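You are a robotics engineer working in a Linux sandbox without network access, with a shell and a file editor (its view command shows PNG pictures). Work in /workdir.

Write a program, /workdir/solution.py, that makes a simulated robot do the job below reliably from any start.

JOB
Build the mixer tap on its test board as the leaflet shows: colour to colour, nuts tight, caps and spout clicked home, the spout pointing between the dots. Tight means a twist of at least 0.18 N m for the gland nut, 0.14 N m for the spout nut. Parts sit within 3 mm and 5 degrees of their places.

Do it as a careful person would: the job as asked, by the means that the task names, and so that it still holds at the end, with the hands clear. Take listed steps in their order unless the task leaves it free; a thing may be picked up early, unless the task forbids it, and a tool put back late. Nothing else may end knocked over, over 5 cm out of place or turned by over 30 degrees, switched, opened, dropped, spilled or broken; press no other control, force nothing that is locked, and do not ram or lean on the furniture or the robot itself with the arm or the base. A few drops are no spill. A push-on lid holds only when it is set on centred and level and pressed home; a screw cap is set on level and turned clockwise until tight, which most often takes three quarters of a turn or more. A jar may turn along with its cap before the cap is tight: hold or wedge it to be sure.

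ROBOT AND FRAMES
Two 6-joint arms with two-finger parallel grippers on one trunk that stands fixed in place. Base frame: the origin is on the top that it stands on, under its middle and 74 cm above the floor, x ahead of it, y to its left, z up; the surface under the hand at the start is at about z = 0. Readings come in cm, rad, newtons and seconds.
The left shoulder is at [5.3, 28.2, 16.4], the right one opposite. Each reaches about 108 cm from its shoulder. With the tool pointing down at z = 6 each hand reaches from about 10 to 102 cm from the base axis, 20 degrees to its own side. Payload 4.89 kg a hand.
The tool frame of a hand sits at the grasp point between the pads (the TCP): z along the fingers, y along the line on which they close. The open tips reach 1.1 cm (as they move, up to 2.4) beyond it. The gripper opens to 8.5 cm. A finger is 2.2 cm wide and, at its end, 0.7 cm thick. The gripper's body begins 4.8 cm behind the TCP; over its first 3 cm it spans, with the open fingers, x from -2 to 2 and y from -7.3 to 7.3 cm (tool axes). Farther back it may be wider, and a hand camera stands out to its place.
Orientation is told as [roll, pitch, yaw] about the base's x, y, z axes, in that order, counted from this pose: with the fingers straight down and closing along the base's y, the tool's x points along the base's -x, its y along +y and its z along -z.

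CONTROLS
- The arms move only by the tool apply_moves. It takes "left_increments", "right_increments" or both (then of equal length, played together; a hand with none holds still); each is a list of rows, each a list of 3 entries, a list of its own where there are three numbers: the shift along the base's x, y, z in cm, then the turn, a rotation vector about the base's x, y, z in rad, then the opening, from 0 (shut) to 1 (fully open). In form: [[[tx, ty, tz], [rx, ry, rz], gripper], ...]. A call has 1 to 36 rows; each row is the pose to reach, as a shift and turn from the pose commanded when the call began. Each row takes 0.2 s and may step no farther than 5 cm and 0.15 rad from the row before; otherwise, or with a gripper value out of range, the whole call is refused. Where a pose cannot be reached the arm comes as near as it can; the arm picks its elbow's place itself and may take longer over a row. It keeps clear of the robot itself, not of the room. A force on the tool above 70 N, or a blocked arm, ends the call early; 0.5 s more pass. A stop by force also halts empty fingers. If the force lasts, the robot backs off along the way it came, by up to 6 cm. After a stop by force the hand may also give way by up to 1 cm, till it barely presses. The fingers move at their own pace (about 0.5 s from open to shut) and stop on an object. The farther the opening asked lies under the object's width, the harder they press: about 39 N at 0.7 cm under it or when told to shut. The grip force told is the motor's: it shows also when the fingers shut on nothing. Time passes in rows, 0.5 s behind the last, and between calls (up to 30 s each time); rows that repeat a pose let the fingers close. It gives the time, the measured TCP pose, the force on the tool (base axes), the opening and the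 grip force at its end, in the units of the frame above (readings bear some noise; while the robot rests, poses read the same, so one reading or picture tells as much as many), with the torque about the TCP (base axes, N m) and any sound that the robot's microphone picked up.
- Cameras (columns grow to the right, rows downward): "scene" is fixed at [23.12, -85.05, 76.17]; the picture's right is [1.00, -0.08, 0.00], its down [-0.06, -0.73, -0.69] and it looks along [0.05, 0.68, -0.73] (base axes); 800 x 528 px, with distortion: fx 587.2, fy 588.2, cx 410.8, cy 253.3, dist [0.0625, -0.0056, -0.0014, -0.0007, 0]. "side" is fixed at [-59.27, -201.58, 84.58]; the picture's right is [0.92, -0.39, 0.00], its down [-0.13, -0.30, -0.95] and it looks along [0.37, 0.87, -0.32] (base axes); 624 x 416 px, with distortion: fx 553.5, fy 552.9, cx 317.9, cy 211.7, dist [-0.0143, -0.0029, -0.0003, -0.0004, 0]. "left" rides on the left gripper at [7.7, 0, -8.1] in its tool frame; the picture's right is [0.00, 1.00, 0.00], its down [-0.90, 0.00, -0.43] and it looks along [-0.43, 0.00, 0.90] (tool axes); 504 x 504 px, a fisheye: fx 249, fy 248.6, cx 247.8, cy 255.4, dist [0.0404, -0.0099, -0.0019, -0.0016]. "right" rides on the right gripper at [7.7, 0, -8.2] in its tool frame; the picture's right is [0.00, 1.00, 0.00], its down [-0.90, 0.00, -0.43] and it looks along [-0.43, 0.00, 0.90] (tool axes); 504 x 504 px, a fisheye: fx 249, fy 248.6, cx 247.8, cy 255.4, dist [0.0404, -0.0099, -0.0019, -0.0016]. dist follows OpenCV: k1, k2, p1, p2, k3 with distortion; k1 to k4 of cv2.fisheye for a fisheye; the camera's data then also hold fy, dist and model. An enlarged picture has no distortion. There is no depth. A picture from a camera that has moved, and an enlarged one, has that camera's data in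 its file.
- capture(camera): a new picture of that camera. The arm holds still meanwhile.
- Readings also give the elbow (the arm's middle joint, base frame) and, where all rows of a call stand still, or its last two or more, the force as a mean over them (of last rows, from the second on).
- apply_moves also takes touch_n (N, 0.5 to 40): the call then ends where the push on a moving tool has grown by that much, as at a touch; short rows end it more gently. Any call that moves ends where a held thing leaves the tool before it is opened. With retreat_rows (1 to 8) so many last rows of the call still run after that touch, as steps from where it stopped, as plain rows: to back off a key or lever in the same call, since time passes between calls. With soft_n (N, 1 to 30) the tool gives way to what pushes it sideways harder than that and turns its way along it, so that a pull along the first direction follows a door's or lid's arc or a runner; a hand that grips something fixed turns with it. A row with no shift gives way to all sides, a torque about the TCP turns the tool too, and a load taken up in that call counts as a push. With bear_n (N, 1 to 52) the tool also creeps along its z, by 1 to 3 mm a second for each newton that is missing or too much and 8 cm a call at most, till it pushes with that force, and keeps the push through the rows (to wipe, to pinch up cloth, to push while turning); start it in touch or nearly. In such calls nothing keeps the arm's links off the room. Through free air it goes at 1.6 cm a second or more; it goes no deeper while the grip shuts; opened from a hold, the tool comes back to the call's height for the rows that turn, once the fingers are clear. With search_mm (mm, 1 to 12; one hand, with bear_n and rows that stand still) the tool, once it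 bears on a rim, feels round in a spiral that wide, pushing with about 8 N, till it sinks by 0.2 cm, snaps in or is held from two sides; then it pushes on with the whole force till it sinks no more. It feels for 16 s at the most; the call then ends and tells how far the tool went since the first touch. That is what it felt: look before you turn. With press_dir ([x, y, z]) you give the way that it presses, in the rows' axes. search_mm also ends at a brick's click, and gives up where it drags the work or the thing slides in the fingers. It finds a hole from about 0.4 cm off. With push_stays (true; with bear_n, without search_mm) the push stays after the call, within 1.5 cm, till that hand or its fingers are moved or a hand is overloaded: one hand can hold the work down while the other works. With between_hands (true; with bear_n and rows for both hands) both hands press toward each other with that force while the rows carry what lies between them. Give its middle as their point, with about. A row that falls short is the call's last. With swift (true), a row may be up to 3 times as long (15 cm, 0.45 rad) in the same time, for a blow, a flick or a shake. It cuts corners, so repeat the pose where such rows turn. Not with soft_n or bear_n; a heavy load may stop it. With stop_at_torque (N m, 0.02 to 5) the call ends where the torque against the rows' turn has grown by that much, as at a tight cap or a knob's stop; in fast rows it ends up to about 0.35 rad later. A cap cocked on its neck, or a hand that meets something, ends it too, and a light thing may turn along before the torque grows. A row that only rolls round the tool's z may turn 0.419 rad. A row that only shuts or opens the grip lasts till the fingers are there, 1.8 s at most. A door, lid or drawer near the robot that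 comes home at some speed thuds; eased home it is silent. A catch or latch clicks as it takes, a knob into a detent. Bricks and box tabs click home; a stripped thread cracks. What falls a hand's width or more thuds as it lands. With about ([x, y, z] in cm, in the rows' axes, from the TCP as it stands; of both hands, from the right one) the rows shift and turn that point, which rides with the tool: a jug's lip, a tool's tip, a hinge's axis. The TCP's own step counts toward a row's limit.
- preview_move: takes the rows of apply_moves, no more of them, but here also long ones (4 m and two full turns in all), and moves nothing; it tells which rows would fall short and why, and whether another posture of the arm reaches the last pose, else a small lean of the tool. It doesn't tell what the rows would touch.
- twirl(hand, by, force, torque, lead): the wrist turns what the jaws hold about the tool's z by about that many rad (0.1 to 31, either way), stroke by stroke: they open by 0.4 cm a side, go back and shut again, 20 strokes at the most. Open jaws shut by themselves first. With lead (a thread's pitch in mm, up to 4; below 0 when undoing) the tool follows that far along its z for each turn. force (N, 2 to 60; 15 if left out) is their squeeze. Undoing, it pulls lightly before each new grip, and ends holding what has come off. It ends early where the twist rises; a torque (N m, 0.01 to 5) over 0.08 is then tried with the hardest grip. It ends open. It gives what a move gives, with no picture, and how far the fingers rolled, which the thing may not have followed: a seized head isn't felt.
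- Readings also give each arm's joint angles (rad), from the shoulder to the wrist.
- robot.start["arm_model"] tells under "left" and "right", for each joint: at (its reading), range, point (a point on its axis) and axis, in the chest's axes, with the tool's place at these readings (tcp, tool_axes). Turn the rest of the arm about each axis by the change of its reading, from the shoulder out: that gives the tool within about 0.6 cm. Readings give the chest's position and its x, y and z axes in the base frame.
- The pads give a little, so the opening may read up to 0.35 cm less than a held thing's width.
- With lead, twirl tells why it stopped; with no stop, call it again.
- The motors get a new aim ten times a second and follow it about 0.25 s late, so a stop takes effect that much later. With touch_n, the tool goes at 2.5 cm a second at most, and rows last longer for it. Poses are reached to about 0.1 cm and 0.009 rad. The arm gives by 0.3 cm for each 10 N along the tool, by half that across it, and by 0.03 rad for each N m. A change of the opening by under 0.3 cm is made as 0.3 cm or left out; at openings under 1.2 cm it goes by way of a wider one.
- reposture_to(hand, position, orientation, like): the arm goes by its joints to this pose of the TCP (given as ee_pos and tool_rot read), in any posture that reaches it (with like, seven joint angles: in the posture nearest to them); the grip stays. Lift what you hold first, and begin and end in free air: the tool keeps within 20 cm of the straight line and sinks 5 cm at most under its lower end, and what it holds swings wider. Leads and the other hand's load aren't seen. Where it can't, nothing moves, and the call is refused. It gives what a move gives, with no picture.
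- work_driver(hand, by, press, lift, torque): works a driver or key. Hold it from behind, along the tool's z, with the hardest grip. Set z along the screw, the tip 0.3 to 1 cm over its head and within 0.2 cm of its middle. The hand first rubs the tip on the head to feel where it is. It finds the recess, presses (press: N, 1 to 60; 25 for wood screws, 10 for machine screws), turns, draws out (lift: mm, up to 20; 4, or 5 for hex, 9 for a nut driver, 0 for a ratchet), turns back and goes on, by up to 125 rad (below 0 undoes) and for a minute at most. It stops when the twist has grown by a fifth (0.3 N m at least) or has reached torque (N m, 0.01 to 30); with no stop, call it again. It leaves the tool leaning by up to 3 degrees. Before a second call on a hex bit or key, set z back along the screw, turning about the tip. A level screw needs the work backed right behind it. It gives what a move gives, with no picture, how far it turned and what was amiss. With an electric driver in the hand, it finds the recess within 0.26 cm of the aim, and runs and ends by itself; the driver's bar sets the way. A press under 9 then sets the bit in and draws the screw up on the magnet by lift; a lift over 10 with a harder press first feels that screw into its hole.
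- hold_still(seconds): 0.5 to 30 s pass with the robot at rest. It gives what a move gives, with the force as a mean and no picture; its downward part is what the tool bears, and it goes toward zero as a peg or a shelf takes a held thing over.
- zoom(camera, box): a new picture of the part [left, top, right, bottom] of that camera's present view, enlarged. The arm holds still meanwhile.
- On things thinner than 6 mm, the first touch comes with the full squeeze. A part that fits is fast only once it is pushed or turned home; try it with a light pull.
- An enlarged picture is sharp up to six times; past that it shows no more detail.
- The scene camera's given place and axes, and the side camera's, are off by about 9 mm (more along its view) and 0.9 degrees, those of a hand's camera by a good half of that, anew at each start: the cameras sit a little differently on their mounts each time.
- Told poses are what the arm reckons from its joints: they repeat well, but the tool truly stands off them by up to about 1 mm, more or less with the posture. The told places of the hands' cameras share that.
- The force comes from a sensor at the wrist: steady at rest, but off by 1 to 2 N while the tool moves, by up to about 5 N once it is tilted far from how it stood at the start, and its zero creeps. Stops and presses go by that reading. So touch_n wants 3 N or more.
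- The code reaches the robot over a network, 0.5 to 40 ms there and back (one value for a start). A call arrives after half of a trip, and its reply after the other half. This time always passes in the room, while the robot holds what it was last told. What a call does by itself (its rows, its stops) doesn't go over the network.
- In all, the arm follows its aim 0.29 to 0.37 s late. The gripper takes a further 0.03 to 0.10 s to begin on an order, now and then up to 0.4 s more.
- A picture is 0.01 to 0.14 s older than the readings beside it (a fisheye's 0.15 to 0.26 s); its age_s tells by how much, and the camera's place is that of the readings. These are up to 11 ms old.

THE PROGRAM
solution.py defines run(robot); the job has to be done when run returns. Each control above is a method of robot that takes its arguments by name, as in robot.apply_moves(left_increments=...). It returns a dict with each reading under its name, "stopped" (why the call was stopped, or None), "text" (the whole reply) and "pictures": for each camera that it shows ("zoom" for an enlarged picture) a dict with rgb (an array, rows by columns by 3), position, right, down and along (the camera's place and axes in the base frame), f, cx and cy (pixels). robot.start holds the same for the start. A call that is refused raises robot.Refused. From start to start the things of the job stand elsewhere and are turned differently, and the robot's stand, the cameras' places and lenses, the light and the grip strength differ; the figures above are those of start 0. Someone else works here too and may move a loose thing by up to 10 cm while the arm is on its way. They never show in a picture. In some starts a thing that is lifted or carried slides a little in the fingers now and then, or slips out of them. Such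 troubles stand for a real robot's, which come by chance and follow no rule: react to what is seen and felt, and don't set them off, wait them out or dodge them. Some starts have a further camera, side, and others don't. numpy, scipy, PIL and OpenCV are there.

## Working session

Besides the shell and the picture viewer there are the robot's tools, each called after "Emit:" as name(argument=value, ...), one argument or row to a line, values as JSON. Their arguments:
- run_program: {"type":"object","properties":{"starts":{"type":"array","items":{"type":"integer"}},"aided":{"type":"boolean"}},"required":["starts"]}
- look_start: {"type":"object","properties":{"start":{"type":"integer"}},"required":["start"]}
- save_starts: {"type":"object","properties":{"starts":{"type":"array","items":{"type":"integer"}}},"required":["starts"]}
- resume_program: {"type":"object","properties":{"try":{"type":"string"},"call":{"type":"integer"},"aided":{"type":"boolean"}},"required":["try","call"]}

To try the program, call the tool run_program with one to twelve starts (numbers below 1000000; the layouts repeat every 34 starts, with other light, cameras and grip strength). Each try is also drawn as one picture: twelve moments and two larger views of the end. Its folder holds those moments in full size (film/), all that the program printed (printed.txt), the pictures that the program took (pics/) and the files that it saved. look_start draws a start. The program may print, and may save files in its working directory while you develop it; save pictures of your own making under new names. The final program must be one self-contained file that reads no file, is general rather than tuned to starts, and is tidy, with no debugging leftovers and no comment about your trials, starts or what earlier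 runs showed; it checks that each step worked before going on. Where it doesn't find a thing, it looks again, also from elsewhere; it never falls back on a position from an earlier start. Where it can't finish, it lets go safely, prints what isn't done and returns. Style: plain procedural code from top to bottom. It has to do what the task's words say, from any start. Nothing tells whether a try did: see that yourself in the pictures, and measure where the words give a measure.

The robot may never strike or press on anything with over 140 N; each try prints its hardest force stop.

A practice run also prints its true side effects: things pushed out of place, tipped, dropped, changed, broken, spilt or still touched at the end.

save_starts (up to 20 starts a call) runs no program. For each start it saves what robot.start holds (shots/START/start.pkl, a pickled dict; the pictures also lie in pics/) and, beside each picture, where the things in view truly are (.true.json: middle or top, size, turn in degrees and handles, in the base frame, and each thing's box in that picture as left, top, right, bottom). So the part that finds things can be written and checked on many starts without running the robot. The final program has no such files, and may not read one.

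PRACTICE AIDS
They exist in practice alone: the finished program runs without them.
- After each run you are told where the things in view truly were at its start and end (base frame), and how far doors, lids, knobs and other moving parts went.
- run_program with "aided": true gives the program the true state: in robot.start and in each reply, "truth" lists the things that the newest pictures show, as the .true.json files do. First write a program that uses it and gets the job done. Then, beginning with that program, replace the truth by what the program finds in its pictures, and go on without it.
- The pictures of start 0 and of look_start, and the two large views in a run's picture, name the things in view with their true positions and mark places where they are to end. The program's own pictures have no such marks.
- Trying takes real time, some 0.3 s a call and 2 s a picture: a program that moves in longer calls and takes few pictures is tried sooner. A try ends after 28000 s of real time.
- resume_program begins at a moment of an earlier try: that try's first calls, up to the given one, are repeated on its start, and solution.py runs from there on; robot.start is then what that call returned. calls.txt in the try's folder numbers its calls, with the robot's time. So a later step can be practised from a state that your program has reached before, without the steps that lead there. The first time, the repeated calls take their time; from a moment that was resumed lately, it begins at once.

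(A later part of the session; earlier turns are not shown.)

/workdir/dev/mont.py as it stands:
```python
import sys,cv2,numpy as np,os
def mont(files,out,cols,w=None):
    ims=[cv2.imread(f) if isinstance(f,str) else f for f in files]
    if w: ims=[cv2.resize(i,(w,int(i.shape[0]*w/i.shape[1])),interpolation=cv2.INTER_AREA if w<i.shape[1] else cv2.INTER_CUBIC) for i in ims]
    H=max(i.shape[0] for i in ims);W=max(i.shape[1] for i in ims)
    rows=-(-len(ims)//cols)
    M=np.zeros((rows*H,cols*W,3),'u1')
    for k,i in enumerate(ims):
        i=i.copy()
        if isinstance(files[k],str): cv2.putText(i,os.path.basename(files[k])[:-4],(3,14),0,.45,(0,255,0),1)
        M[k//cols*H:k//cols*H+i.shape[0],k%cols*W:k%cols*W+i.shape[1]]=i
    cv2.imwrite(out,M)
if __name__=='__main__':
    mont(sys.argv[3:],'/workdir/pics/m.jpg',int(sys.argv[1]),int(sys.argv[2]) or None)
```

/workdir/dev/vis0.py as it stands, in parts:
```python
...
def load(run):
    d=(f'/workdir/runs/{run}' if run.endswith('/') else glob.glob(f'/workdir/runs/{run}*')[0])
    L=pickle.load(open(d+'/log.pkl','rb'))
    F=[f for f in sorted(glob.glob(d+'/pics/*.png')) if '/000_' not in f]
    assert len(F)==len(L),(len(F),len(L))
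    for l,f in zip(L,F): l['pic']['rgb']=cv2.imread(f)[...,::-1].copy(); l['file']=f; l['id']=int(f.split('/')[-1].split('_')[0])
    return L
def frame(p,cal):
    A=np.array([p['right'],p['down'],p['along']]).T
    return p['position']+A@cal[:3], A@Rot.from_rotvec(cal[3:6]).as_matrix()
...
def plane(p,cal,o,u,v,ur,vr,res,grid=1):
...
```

View /workdir/pics/m.jpg

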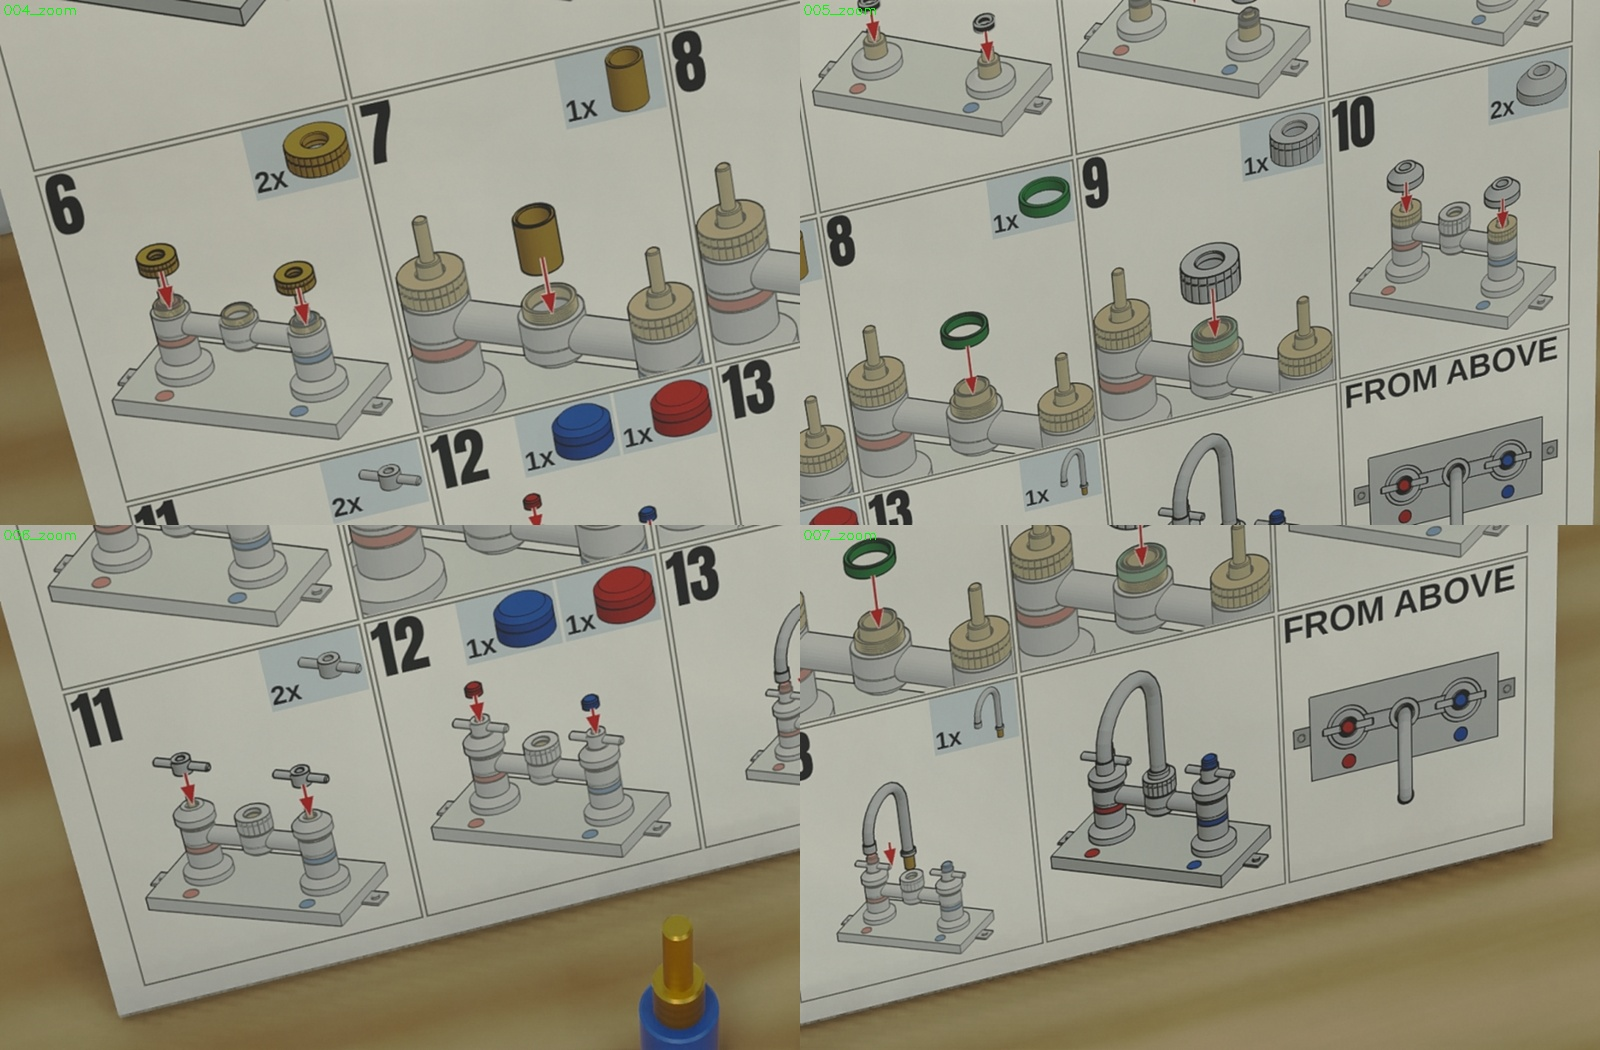

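```bash
mkdir -p /workdir/src && cd /workdir && cat > src/a_head.py <<'EOF'
"""Builds the mixer tap on its test board, following the leaflet.

Lengths are in cm, angles in rad. A pose is a pair (position, 3x3 axes). A part's own frame has its
origin in the middle of its foot and z up its axis.
"""
import cv2
import numpy as np
from scipy.optimize import least_squares
from scipy.spatial.transform import Rotation

S = {}  # what is known during a run: robot, readings, commanded poses, pictures and found things

PI = np.pi
EYE = np.eye(3)
X, Y, Z = EYE
DOWN = np.diag([-1.0, 1.0, -1.0])
SIDE = {"left": 1, "right": -1}
OTHER = {"left": "right", "right": "left"}


# ---------------------------------------------------------------- geometry

def turn(vector):
    return Rotation.from_rotvec(vector).as_matrix()


def rotvec(axes):
    return Rotation.from_matrix(axes).as_rotvec()


def wrap(angle):
    return (angle + PI) % (2 * PI) - PI


def length(vector):
    return np.linalg.norm(vector, axis=-1)


def unit(vector):
    return vector / (length(vector)[..., None] + 1e-12)


def heading(vector):
    return np.arctan2(vector[1], vector[0])


def chain(outer, inner):
    return outer[0] + outer[1] @ inner[0], outer[1] @ inner[1]


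def inverse(pose):
    return -pose[1].T @ pose[0], pose[1].T


def shifted(pose, shift):
    return pose[0] + shift, pose[1]


def tilt(pose):
    return np.arccos(np.clip(pose[1][2, 2], -1, 1))


EOF
cat > src/b_shapes.py <<'EOF'
# ---------------------------------------------------------------- shapes of the parts

def turned(profile, at=(0, 0, 0), axes=EYE, creases=True):
    """A solid of revolution from its (radius, height) profile, listed anticlockwise."""
    profile = np.array(profile, float)
    cells = np.round(profile * 50).astype(np.int32) + [0, 2]
    inside = np.zeros(cells.max(0)[::-1] + 3, np.uint8)
    inside = cv2.erode(cv2.fillPoly(inside, [cells], 1), np.ones((3, 3)))
    return {"profile": profile, "pose": (np.array(at, float), axes), "inside": inside > 0, "creases": creases}


def rod(start, end, radius, creases=True):
    along = np.subtract(end, start)
    axes = Rotation.align_vectors([unit(along)], [Z])[0].as_matrix()
    return turned([(0, 0), (radius, 0), (radius, length(along)), (0, length(along))], start, axes, creases)


SPAN = 7.5  # from the middle of the tap to either union
END_COLUMN = [(1.3, 0), (1.9, 0), (1.9, 5.2), (1.8, 5.3), (1.47, 5.3), (1.47, 6.1), (1.4, 6.2), (1.25, 6.2),
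              (1.17, 6.0), (1.17, 3.0), (0, 3.0), (0, 2.9), (1.3, 2.0)]
MID_COLUMN = [(0, 3.0), (1.8, 3.0), (1.8, 5.2), (1.7, 5.3), (1.52, 5.3), (1.52, 6.1), (1.47, 6.2), (1.33, 6.2),
              (1.27, 6.0), (1.27, 3.6), (0, 3.6)]
SHAPES = {
    "union": [turned([(0, 0), (1.25, 0), (1.25, 3.07), (1.15, 3.2), (0.7, 3.2), (0.7, 4.3), (0.6, 4.5),
                      (0.48, 4.5), (0, 4.5)])],
    "wall rose": [turned([(1.6, 0), (2.8, 0), (2.8, 0.9), (1.8, 1.5), (1.3, 1.5), (1.3, 0.6)])],
    "union seal": [turned([(0.82, 0), (1.2, 0.03), (1.2, 0.75), (0.82, 0.8), (0.75, 0.68), (0.75, 0.12)])],
    "mixer body": [turned(END_COLUMN, (SPAN, 0, 0)), turned(MID_COLUMN), turned(END_COLUMN, (-SPAN, 0, 0)),
                   rod((1.5, 0, 4.15), (6, 0, 4.15), 1.05, False), rod((-6, 0, 4.15), (-1.5, 0, 4.15), 1.05, False)],
    "cartridge": [turned([(0, 0), (1.1, 0.1), (1.1, 2.95), (0.7, 3.0), (0.7, 4.35), (0.4, 4.4), (0.4, 6.88),
                          (0.32, 7.0), (0, 7.0)])],
    "gland nut": [turned([(1.55, 0), (1.87, 0), (1.87, 1.4), (0.85, 1.4), (0.78, 1.27), (0.78, 0.85),
                          (1.55, 0.85)])],
    "spout bush": [turned([(0.95, 0), (1.18, 0.1), (1.18, 3.15), (1.01, 3.2), (0.95, 3.05)])],
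    "spout ring": [turned([(1.31, 0), (1.57, 0.05), (1.57, 0.73), (1.31, 0.8), (1.25, 0.68), (1.25, 0.12)])],
    "spout nut": [turned([(1.65, 0), (1.97, 0), (1.97, 2.0), (1.03, 2.0), (0.97, 1.86), (0.97, 1.5),
                          (1.65, 1.5)])],
    "valve cover": [turned([(2.0, 0), (2.3, 0), (2.3, 1.0), (1.3, 2.0), (0.77, 2.0), (0.77, 1.0), (2.0, 1.0)])],
    "cross lever": [turned([(0.47, 0.1), (1.1, 0.05), (1.1, 1.74), (0.55, 1.8), (0.47, 1.65)]),
                    rod((0.9, 0, 1.1), (3.4, 0, 1.1), 0.45), rod((-3.4, 0, 1.1), (-0.9, 0, 1.1), 0.45)],
    "index cap": [turned([(0.45, 0), (0.95, 0), (0.95, 0.88), (0.75, 1.1), (0, 1.1), (0, 0.6), (0.45, 0.6)])],
    "stand": [turned([(0, 0), (2.62, 0), (2.62, 3.1), (0, 3.1)])],
}


EOF
cat > src/c_vision.py <<'EOF'
# ---------------------------------------------------------------- measuring in pictures

def camera(picture):
    return chain(picture["tool"], S["mount"][picture["hand"]])


def project(picture, points):
    eye, axes = camera(picture)
    seen = (points - eye) @ axes
    return seen[..., :2] / np.maximum(seen[..., 2:], 1e-3) * picture["f"] + picture["centre"]


def sample(image, pixels):
    """The image's values at an array (m, n, 2) of pixel positions; zero outside it."""
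    return cv2.remap(image, np.clip(pixels, -9, 9999).astype(np.float32), None, cv2.INTER_LINEAR)


def edge_field(image, blur):
    """Per pixel, the colour gradient squared: its two double-angle components and its size."""
    smooth = cv2.GaussianBlur(image.astype(np.float32), (0, 0), blur)
    gx, gy = (cv2.Sobel(smooth, -1, i, 1 - i, scale=blur / 8) for i in (1, 0))
    xx, yy, xy = (gx * gx).sum(2), (gy * gy).sum(2), (gx * gy).sum(2)
    return np.dstack([xx - yy, 2 * xy, xx + yy])


def tip_reach(gap):
    """How far the finger tips stand beyond the TCP at this gap."""
    return 2.42 - 5.715 + np.sqrt(5.715 ** 2 - (gap / 2 - 0.64) ** 2)


def in_sight(picture, points):
    """Which points lie inside the picture and are not behind the gripper."""
    pixels = project(picture, points)
    free = ((pixels > 3) & (pixels < len(picture["rgb"]) - 4)).all(-1)
    eye = S["mount"][picture["hand"]][0]
    rays = (points - picture["tool"][0]) @ picture["tool"][1] - eye
    for face in (1.2, 0.0, -1.2):
        share = (face - eye[0]) / np.minimum(rays[..., 0], -1e-6)
        wide, deep = abs(eye[1] + share * rays[..., 1]), eye[2] + share * rays[..., 2]
        back = tip_reach(picture["gap"]) + 0.1 - deep
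        finger = (back > 0) & (wide > picture["gap"] / 2 - 0.08) & (wide < picture["gap"] / 2 + 1.2 + 0.6 * back)
        free &= ~((share < 1) & (finger | (deep < -3)))
    return free


def outline(shape, pose, picture, spacing=0.12):
    """Points and directions of the shape's edges that this picture can show."""
    eye = chain(inverse(pose), camera(picture))[0]
    points, tangents = [], []
    for piece in shape:
        origin, axes = piece["pose"]
        view = (eye - origin) @ axes
        for (r, z), (r2, z2) in zip(piece["profile"], np.roll(piece["profile"], -1, 0)):
            if r > 0 and piece["creases"]:
                angle = np.linspace(0, 2 * PI, int(2 * PI * r / spacing) + 4, endpoint=False)
                spoke = np.c_[np.cos(angle), np.sin(angle), 0 * angle]
                points.append((r * spoke + z * Z) @ axes.T + origin)
                tangents.append(np.cross(Z, spoke) @ axes.T)
            if z2 - z > 0.3 and r > 0:
                grazing = (r + (r2 - r) * (view[2] - z) / (z2 - z)) / (length(view[:2]) + 1e-9)
                for sign in (-1, 1) if abs(grazing) < 1 else ():
                    spoke = turn(Z * (heading(view) + sign * np.arccos(grazing)))[:, 0]
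                    line = np.linspace(r * spoke + z * Z, r2 * spoke + z2 * Z, int((z2 - z) / spacing) + 3)
                    points.append(line[1:-1] @ axes.T + origin)
                    tangents.append(unit(line[2:] - line[:-2]) @ axes.T)
    points, tangents = np.vstack(points), np.vstack(tangents)
    steps = np.cumsum(np.linspace(0.06, 0.25, 44))
    rays = points[:, None] + unit(eye - points)[:, None] * steps[:, None]
    visible = in_sight(picture, points @ pose[1].T + pose[0])
    for piece in shape:
        local = (rays[visible] - piece["pose"][0]) @ piece["pose"][1]
        rows, columns = piece["inside"].shape
        row = np.clip(local[..., 2] * 50 + 2.5, 0, rows - 1).astype(int)
        column = np.minimum(np.hypot(local[..., 0], local[..., 1]) * 50 + 0.5, columns - 1).astype(int)
        visible[visible] = ~piece["inside"][row, column].any(1)
    return points[visible], tangents[visible]


def drawn(picture, pose, points, tangents):
    """Where an outline falls in the picture, and its normals there."""
    pixels = project(picture, points @ pose[1].T + pose[0])
    along = unit(project(picture, (points + 0.01 * tangents) @ pose[1].T + pose[0]) - pixels)
    return pixels, along[:, ::-1] * [1, -1]


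def across(field, normals):
    """The part of the sampled edge field that lies across the outline, less the part along it."""
    nx, ny = normals.T
    return field[..., 0] * (nx * nx - ny * ny) + field[..., 1] * 2 * nx * ny


def slide_match(shape, pose, picture, reach, plane=(X, Y)):
    """Slides the shape in a plane to where its outline fits best. Gives that pose and the fit, 0 to 1."""
    scale = picture["f"] / length(pose[0] - camera(picture)[0])
    while True:
        step = max(reach / 14, 1 / scale)
        points, tangents = outline(shape, pose, picture)
        if len(points) < 20:
            return pose, 0.0
        normals = drawn(picture, pose, points, tangents)[1]
        grid = np.arange(-np.ceil(reach / step), np.ceil(reach / step) + 1) * step
        shifts = (grid[:, None, None] * plane[0] + grid[:, None] * plane[1]).reshape(-1, 3)
        pixels = project(picture, points @ pose[1].T + pose[0] + shifts[:, None])
        field = sample(edge_field(picture["rgb"], max(1.0, 0.45 * step * scale)), pixels)
        fits = (across(field, normals) / (field[..., 2] + 12)).mean(1)
        pose = shifted(pose, shifts[fits.argmax()])
        if step * scale < 1.6:
            return pose, float(fits.max())
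        reach = 2.5 * step


def nearest_edges(field, pixels, normals, window):
    """For each outline pixel, the offset along its normal to the edge beside it, and that edge's weight."""
    offsets = np.arange(-window - 0.5, window + 0.6, 0.5)
    strip = sample(field, pixels + offsets[:, None, None] * normals)
    strength = cv2.GaussianBlur(np.sqrt(np.maximum(across(strip, normals), 0)), (1, 5), 0)
    low, mid, high = strength[:-2], strength[1:-1], strength[2:]
    peaks = mid * ((mid >= low) & (mid > high))
    best = (peaks / (1 + (offsets[1:-1, None] / window * 1.5) ** 2)).argmax(0), np.arange(len(pixels))
    fraction = (high - low)[best] / np.maximum(2 * (2 * mid - low - high)[best], 1e-6)
    return offsets[1:-1][best[0]] + 0.5 * np.clip(fraction, -1, 1), peaks[best] ** 2 / (peaks[best] ** 2 + 30)


def refine(shape, pose, pictures, shifts=(X, Y), turns=()):
    """Fits the shape's outline to the pictures' edges, free along and about the given directions."""
    freedoms = np.array([np.r_[v, 0, 0, 0] for v in shifts] + [np.r_[0, 0, 0, v] for v in turns])
    fields = [edge_field(picture["rgb"], 1.0) for picture in pictures]
    for window in (5, 3, 2):
        outlines = [outline(shape, pose, picture, 0.08) for picture in pictures]
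        if min(len(points) for points, _ in outlines) < 20:
            return pose, 0.0
        for _ in range(4):
            slopes, errors, weights = [], [], []
            for picture, field, (points, tangents) in zip(pictures, fields, outlines):
                pixels, normals = drawn(picture, pose, points, tangents)
                error, weight = nearest_edges(field, pixels, normals, window)
                arms = points @ pose[1].T
                moves = freedoms[:, None, :3] + np.cross(freedoms[:, None, 3:], arms)
                slopes.append(((project(picture, pose[0] + arms + 1e-4 * moves) - pixels) * normals).sum(2).T * 1e4)
                errors.append(error)
                weights.append(weight / (1 + (2 * error / window) ** 2))
            slope, error, weight = np.vstack(slopes), np.concatenate(errors), np.concatenate(weights)
            normal = (slope.T * weight) @ slope + 100 * np.eye(len(freedoms))
            change = np.linalg.solve(normal, slope.T @ (weight * error)) @ freedoms
            pose = pose[0] + change[:3], turn(change[3:]) @ pose[1]
    return pose, float(min(weight.mean() for weight in weights))


EOF
cat > dev/lib.py <<'EOF'
import glob,sys,pickle,time,json
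sys.path.insert(0,'/workdir/dev')
src=''.join(open(f).read() for f in sorted(glob.glob('/workdir/src/*.py')))
open('/tmp/sol_all.py','w').write(src)
exec(compile(src,'/tmp/sol_all.py','exec'))
np.set_printoptions(suppress=True,precision=3,linewidth=200)
from mont import mont
def overlay(pic,items,text='',k=1):
    im=cv2.resize(pic['rgb'][...,::-1],None,fx=k,fy=k,interpolation=cv2.INTER_CUBIC)
    for shape,pose in items:
        P,T=outline(shape,pose,pic,.12)
        if len(P):
            for u in drawn(pic,pose,P,T)[0]: cv2.circle(im,tuple(((u+.5)*k-.5).round().astype(int).tolist()),1 if k>1 else 0,(255,0,255),-1)
    cv2.putText(im,text,(4,20),0,.6,(0,255,0),2)
    return im
EOF
cat > dev/t1.py <<'EOF'
from lib import *
import vis0
L=vis0.load('005'); C=pickle.load(open('/workdir/dev/cal5.pkl','rb'))
M=(np.array([7.77,0,-8.13]),np.array([[0,1,0],[-.9026,0,-.4305],[-.4305,0,.9026]]).T)
S['mount']={h:M for h in SIDE}
def conv(l):
    p=l['pic']; cam=vis0.frame(p,C[l['hand']])
    return dict(rgb=p['rgb'],hand=l['hand'],tool=chain(cam,inverse(M)),f=p['f'],centre=np.array([p['cx'],p['cy']]),gap=8.5)
I={l['id']:conv(l) for l in L if 'hand' in l}
T={'wall rose':([19.1,-14.7,0],0,36,40),'union seal':([27.1,-19,0],0,46,50),'cartridge':([36.6,-35.4,0],0,56,60),'spout ring':([37,-51.5,0],0,66,70),'cross lever':([44.2,-16.9,0],-37,76,80),'spout nut':([41.26,-5.83,0],0,86,90),'spout bush':([40.4,-.1,0],0,96,100),'valve cover':([49.2,7.5,0],0,106,110),'gland nut':([34.9,14.5,0],0,116,120),'index cap':([47.6,26.2,0],0,126,129),'union':([31.5,-7.5,1.8],0,135,138),'mixer body':([12,17.5,0],-33,234,237)}
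if __name__=='__main__':
  ims=[]
  for n,(p,yaw,*ids) in T.items():
    t=time.time(); pose=(np.array(p)+[.5,-.4,0],turn(Z*np.radians(yaw))); V=[I[i] for i in ids]
    r=[slide_match(SHAPES[n],pose,v,1.2) for v in V]; t1=time.time()
    pose=((r[0][0][0]+r[1][0][0])/2,pose[1])
    q,s=refine(SHAPES[n],pose,V,EYE,EYE if yaw else (X,Y))
    print(n,r[0][0][0]-r[1][0][0],'%.2f %.2f'%(r[0][1],r[1][1]),q[0],q[1][:2,2],'%.2f  t %.2f %.2f'%(s,t1-t,time.time()-t1))
    ims.append(overlay(V[1 if n=='wall rose' else 0],[(SHAPES[n],q)],n,2))
  mont(ims,'/workdir/pics/m.jpg',4,490)
EOF
python dev/t1.py
```

```text
wall rose [ 0.017 -0.038  0.   ] 0.68 0.74 [ 19.116 -14.766   0.021] [ 0.003 -0.001] 0.36  t 0.16 0.06
union seal [0.031 0.031 0.   ] 0.72 0.75 [ 27.08  -19.041  -0.022] [-0.013 -0.011] 0.33  t 0.11 0.05
cartridge [0.019 0.056 0.   ] 0.74 0.80 [ 36.618 -35.36   -0.048] [-0.    -0.002] 0.35  t 0.12 0.06
spout ring [0.04  0.055 0.   ] 0.88 0.86 [ 36.953 -51.498  -0.027] [-0.005 -0.003] 0.39  t 0.14 0.06
cross lever [0.    0.055 0.   ] 0.57 0.52 [ 44.192 -16.87   -0.043] [-0.004  0.   ] 0.32  t 0.12 0.06
spout nut [0.015 0.031 0.   ] 0.76 0.78 [41.334 -5.947 -0.017] [-0.003 -0.004] 0.48  t 0.12 0.06
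spout bush [0.038 0.071 0.   ] 0.79 0.86 [40.407 -0.099 -0.019] [0.006 0.004] 0.31  t 0.11 0.05
valve cover [0.009 0.015 0.   ] 0.77 0.82 [49.216  7.467 -0.033] [ 0.001 -0.002] 0.47  t 0.12 0.06
gland nut [0.015 0.046 0.   ] 0.69 0.79 [34.905 14.527 -0.021] [-0.006 -0.003] 0.30  t 0.11 0.06
index cap [0.015 0.015 0.   ] 0.74 0.84 [47.647 26.24  -0.009] [-0.007 -0.004] 0.42  t 0.09 0.05
union [-0.018  0.036  0.   ] 0.72 0.87 [31.521 -7.491  1.774] [-0.003 -0.   ] 0.41  t 0.12 0.06
mixer body [0. 0. 0.] 0.69 0.69 [12.08 17.53  0.06] [-0.    -0.001] 0.37  t 0.28 0.22
```

View /workdir/pics/m.jpg

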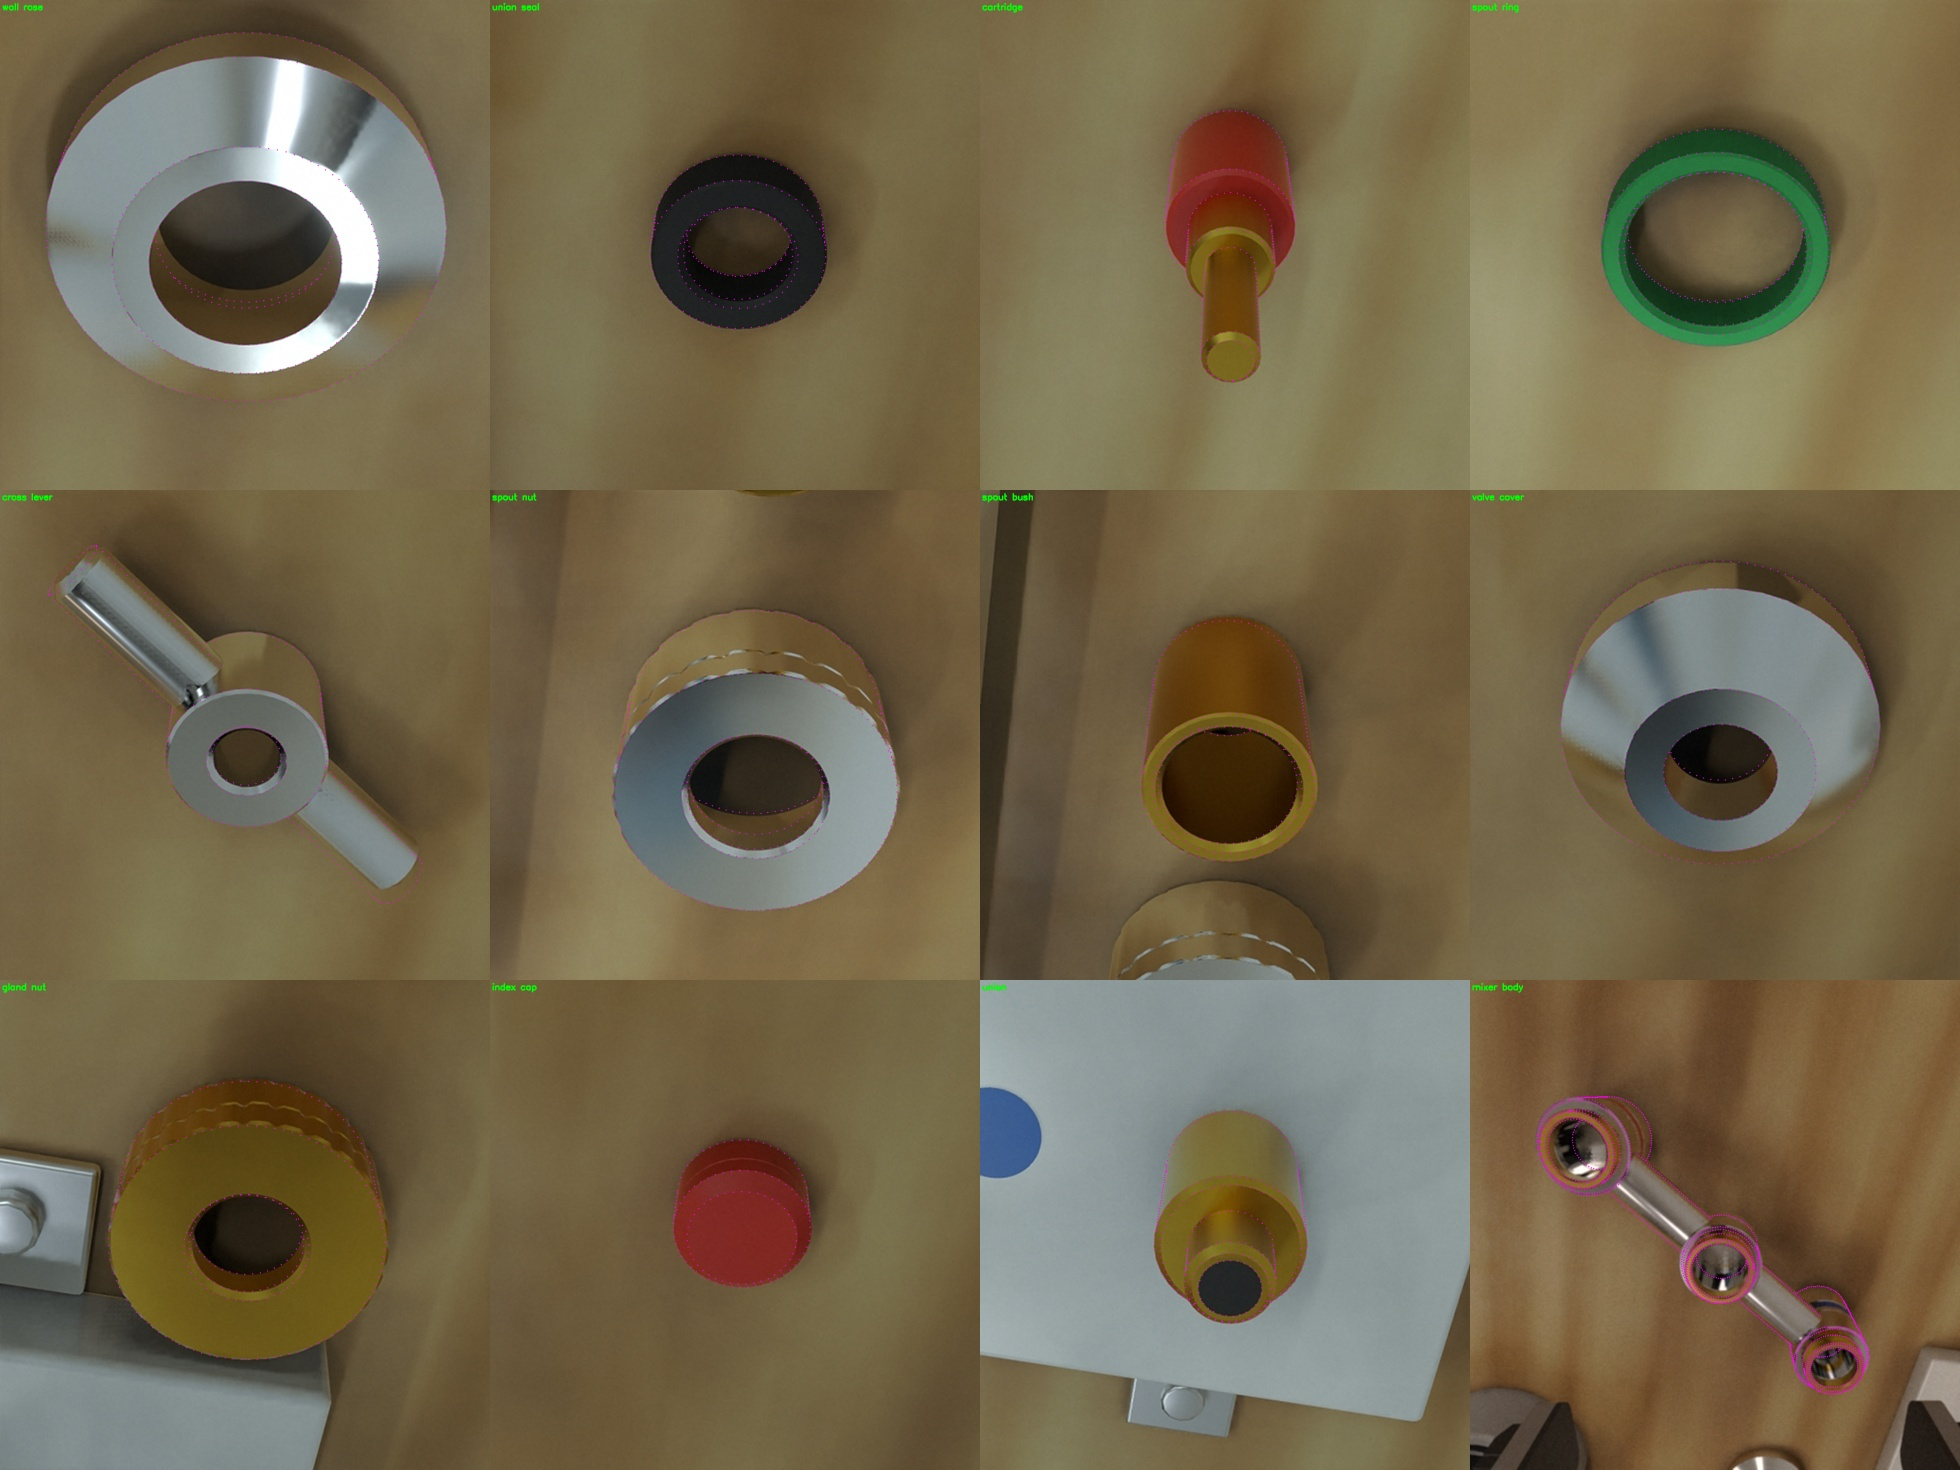

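```bash
cd /workdir && python - <<'EOF'
import pickle,numpy as np
np.set_printoptions(suppress=True,precision=2,linewidth=200)
A=[];P=[]
for s in range(36):
    d=pickle.load(open(f'shots/{s}/start.pkl','rb'))
    A.append(np.r_[d['chest position'],d['chest axes'][0],d['left_ee_pos'],d['right_ee_pos'],d['left_tool_rot'],d['right_tool_rot']])
    P.append(np.r_[d['pictures']['scene']['position'],d['pictures']['left']['f'],d['pictures']['right']['f'],d['pictures']['left']['rgb'].shape[:2]])
for M in(np.array(A),np.array(P)): print(M.min(0),'\n',M.max(0))
print(str(d['arm_model']['left'])[:700])
EOF
cat > dev/t2.py <<'EOF'
from t1 import *
# lever arm geometry
best=[]
V=[I[76],I[80]]
F=[edge_field(v['rgb'],1.) for v in V]
for z in np.arange(.9,1.45,.05):
  for r in np.arange(.36,.52,.02):
    for yaw in np.arange(-38.5,-35.4,.5):
      sh=[rod((1.5,0,z),(3.3,0,z),r,False),rod((-3.3,0,z),(-1.5,0,z),r,False)]; pose=(np.array([44.192,-16.87,-.03]),turn(Z*np.radians(yaw))); s=0
      for v,f in zip(V,F):
        u,n=drawn(v,pose,*outline(sh,pose,v)); q=sample(f,u[None]); s+=(across(q,n)/(q[...,2]+100)).mean()
      best.append((s,z,r,yaw))
print(np.array(sorted(best)[-4:]))
EOF
python dev/t2.py
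```

```text
[ -0.02  -0.02  16.37   1.     0.     0.    29.75   1.56  26.34   9.08 -76.65  26.43  -0.    -0.    -0.01  -0.    -0.    -0.  ] 
 [ 0.02  0.03 16.42  1.    0.    0.   66.78 89.9  37.15 65.35  8.89 36.49  0.    0.    0.    0.    0.    0.  ]
[ -39.93 -137.54   66.92  249.    249.    504.    504.  ] 
 [ 67.33 110.02 124.78 249.   249.   504.   504.  ]
{'at': [-1.26973, 0.13683, 0.0, 1.60658, 1.74027, 1.56992, -1.27095], 'range': [[-2.96706, 2.96706], [-1.65806, 1.95477], [0.0, 0.0], [0.03491, 2.86234], [-1.15192, 4.76475], [-2.96706, 2.96706], [-3.05433, 3.05433]], 'point': [[6.0, 42.0, 0.0], [19.18, 37.91, 0.0], [19.18, 37.91, 0.0], [8.39, 47.33, 42.11], [19.84, 84.21, 35.37], [31.97, 80.44, 35.37], [34.93, 89.96, 25.34]], 'axis': [[0.0, 0.0, -1.0], [-0.955, 0.2966, 0.0], [0.0, 0.0, 0.0], [-0.955, 0.2966, 0.0], [0.955, -0.2966, 0.0], [0.2966, 0.955, -0.0032], [0.0001, 0.0033, 1.0]], 'slides': [False, False, False, False, False, False, False], 'tcp': [34.93, 89.91, 11.14], 'tool_axes': [[-1.0, 0.0013, 0.0001], [0.0013, 1.0, -0.0033], [-0.
[[  0.872   1.      0.36  -37.   ]
 [  0.913   1.      0.36  -36.5  ]
 [  0.978   1.05    0.36  -36.5  ]
 [  1.123   1.      0.38  -36.5  ]]
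```

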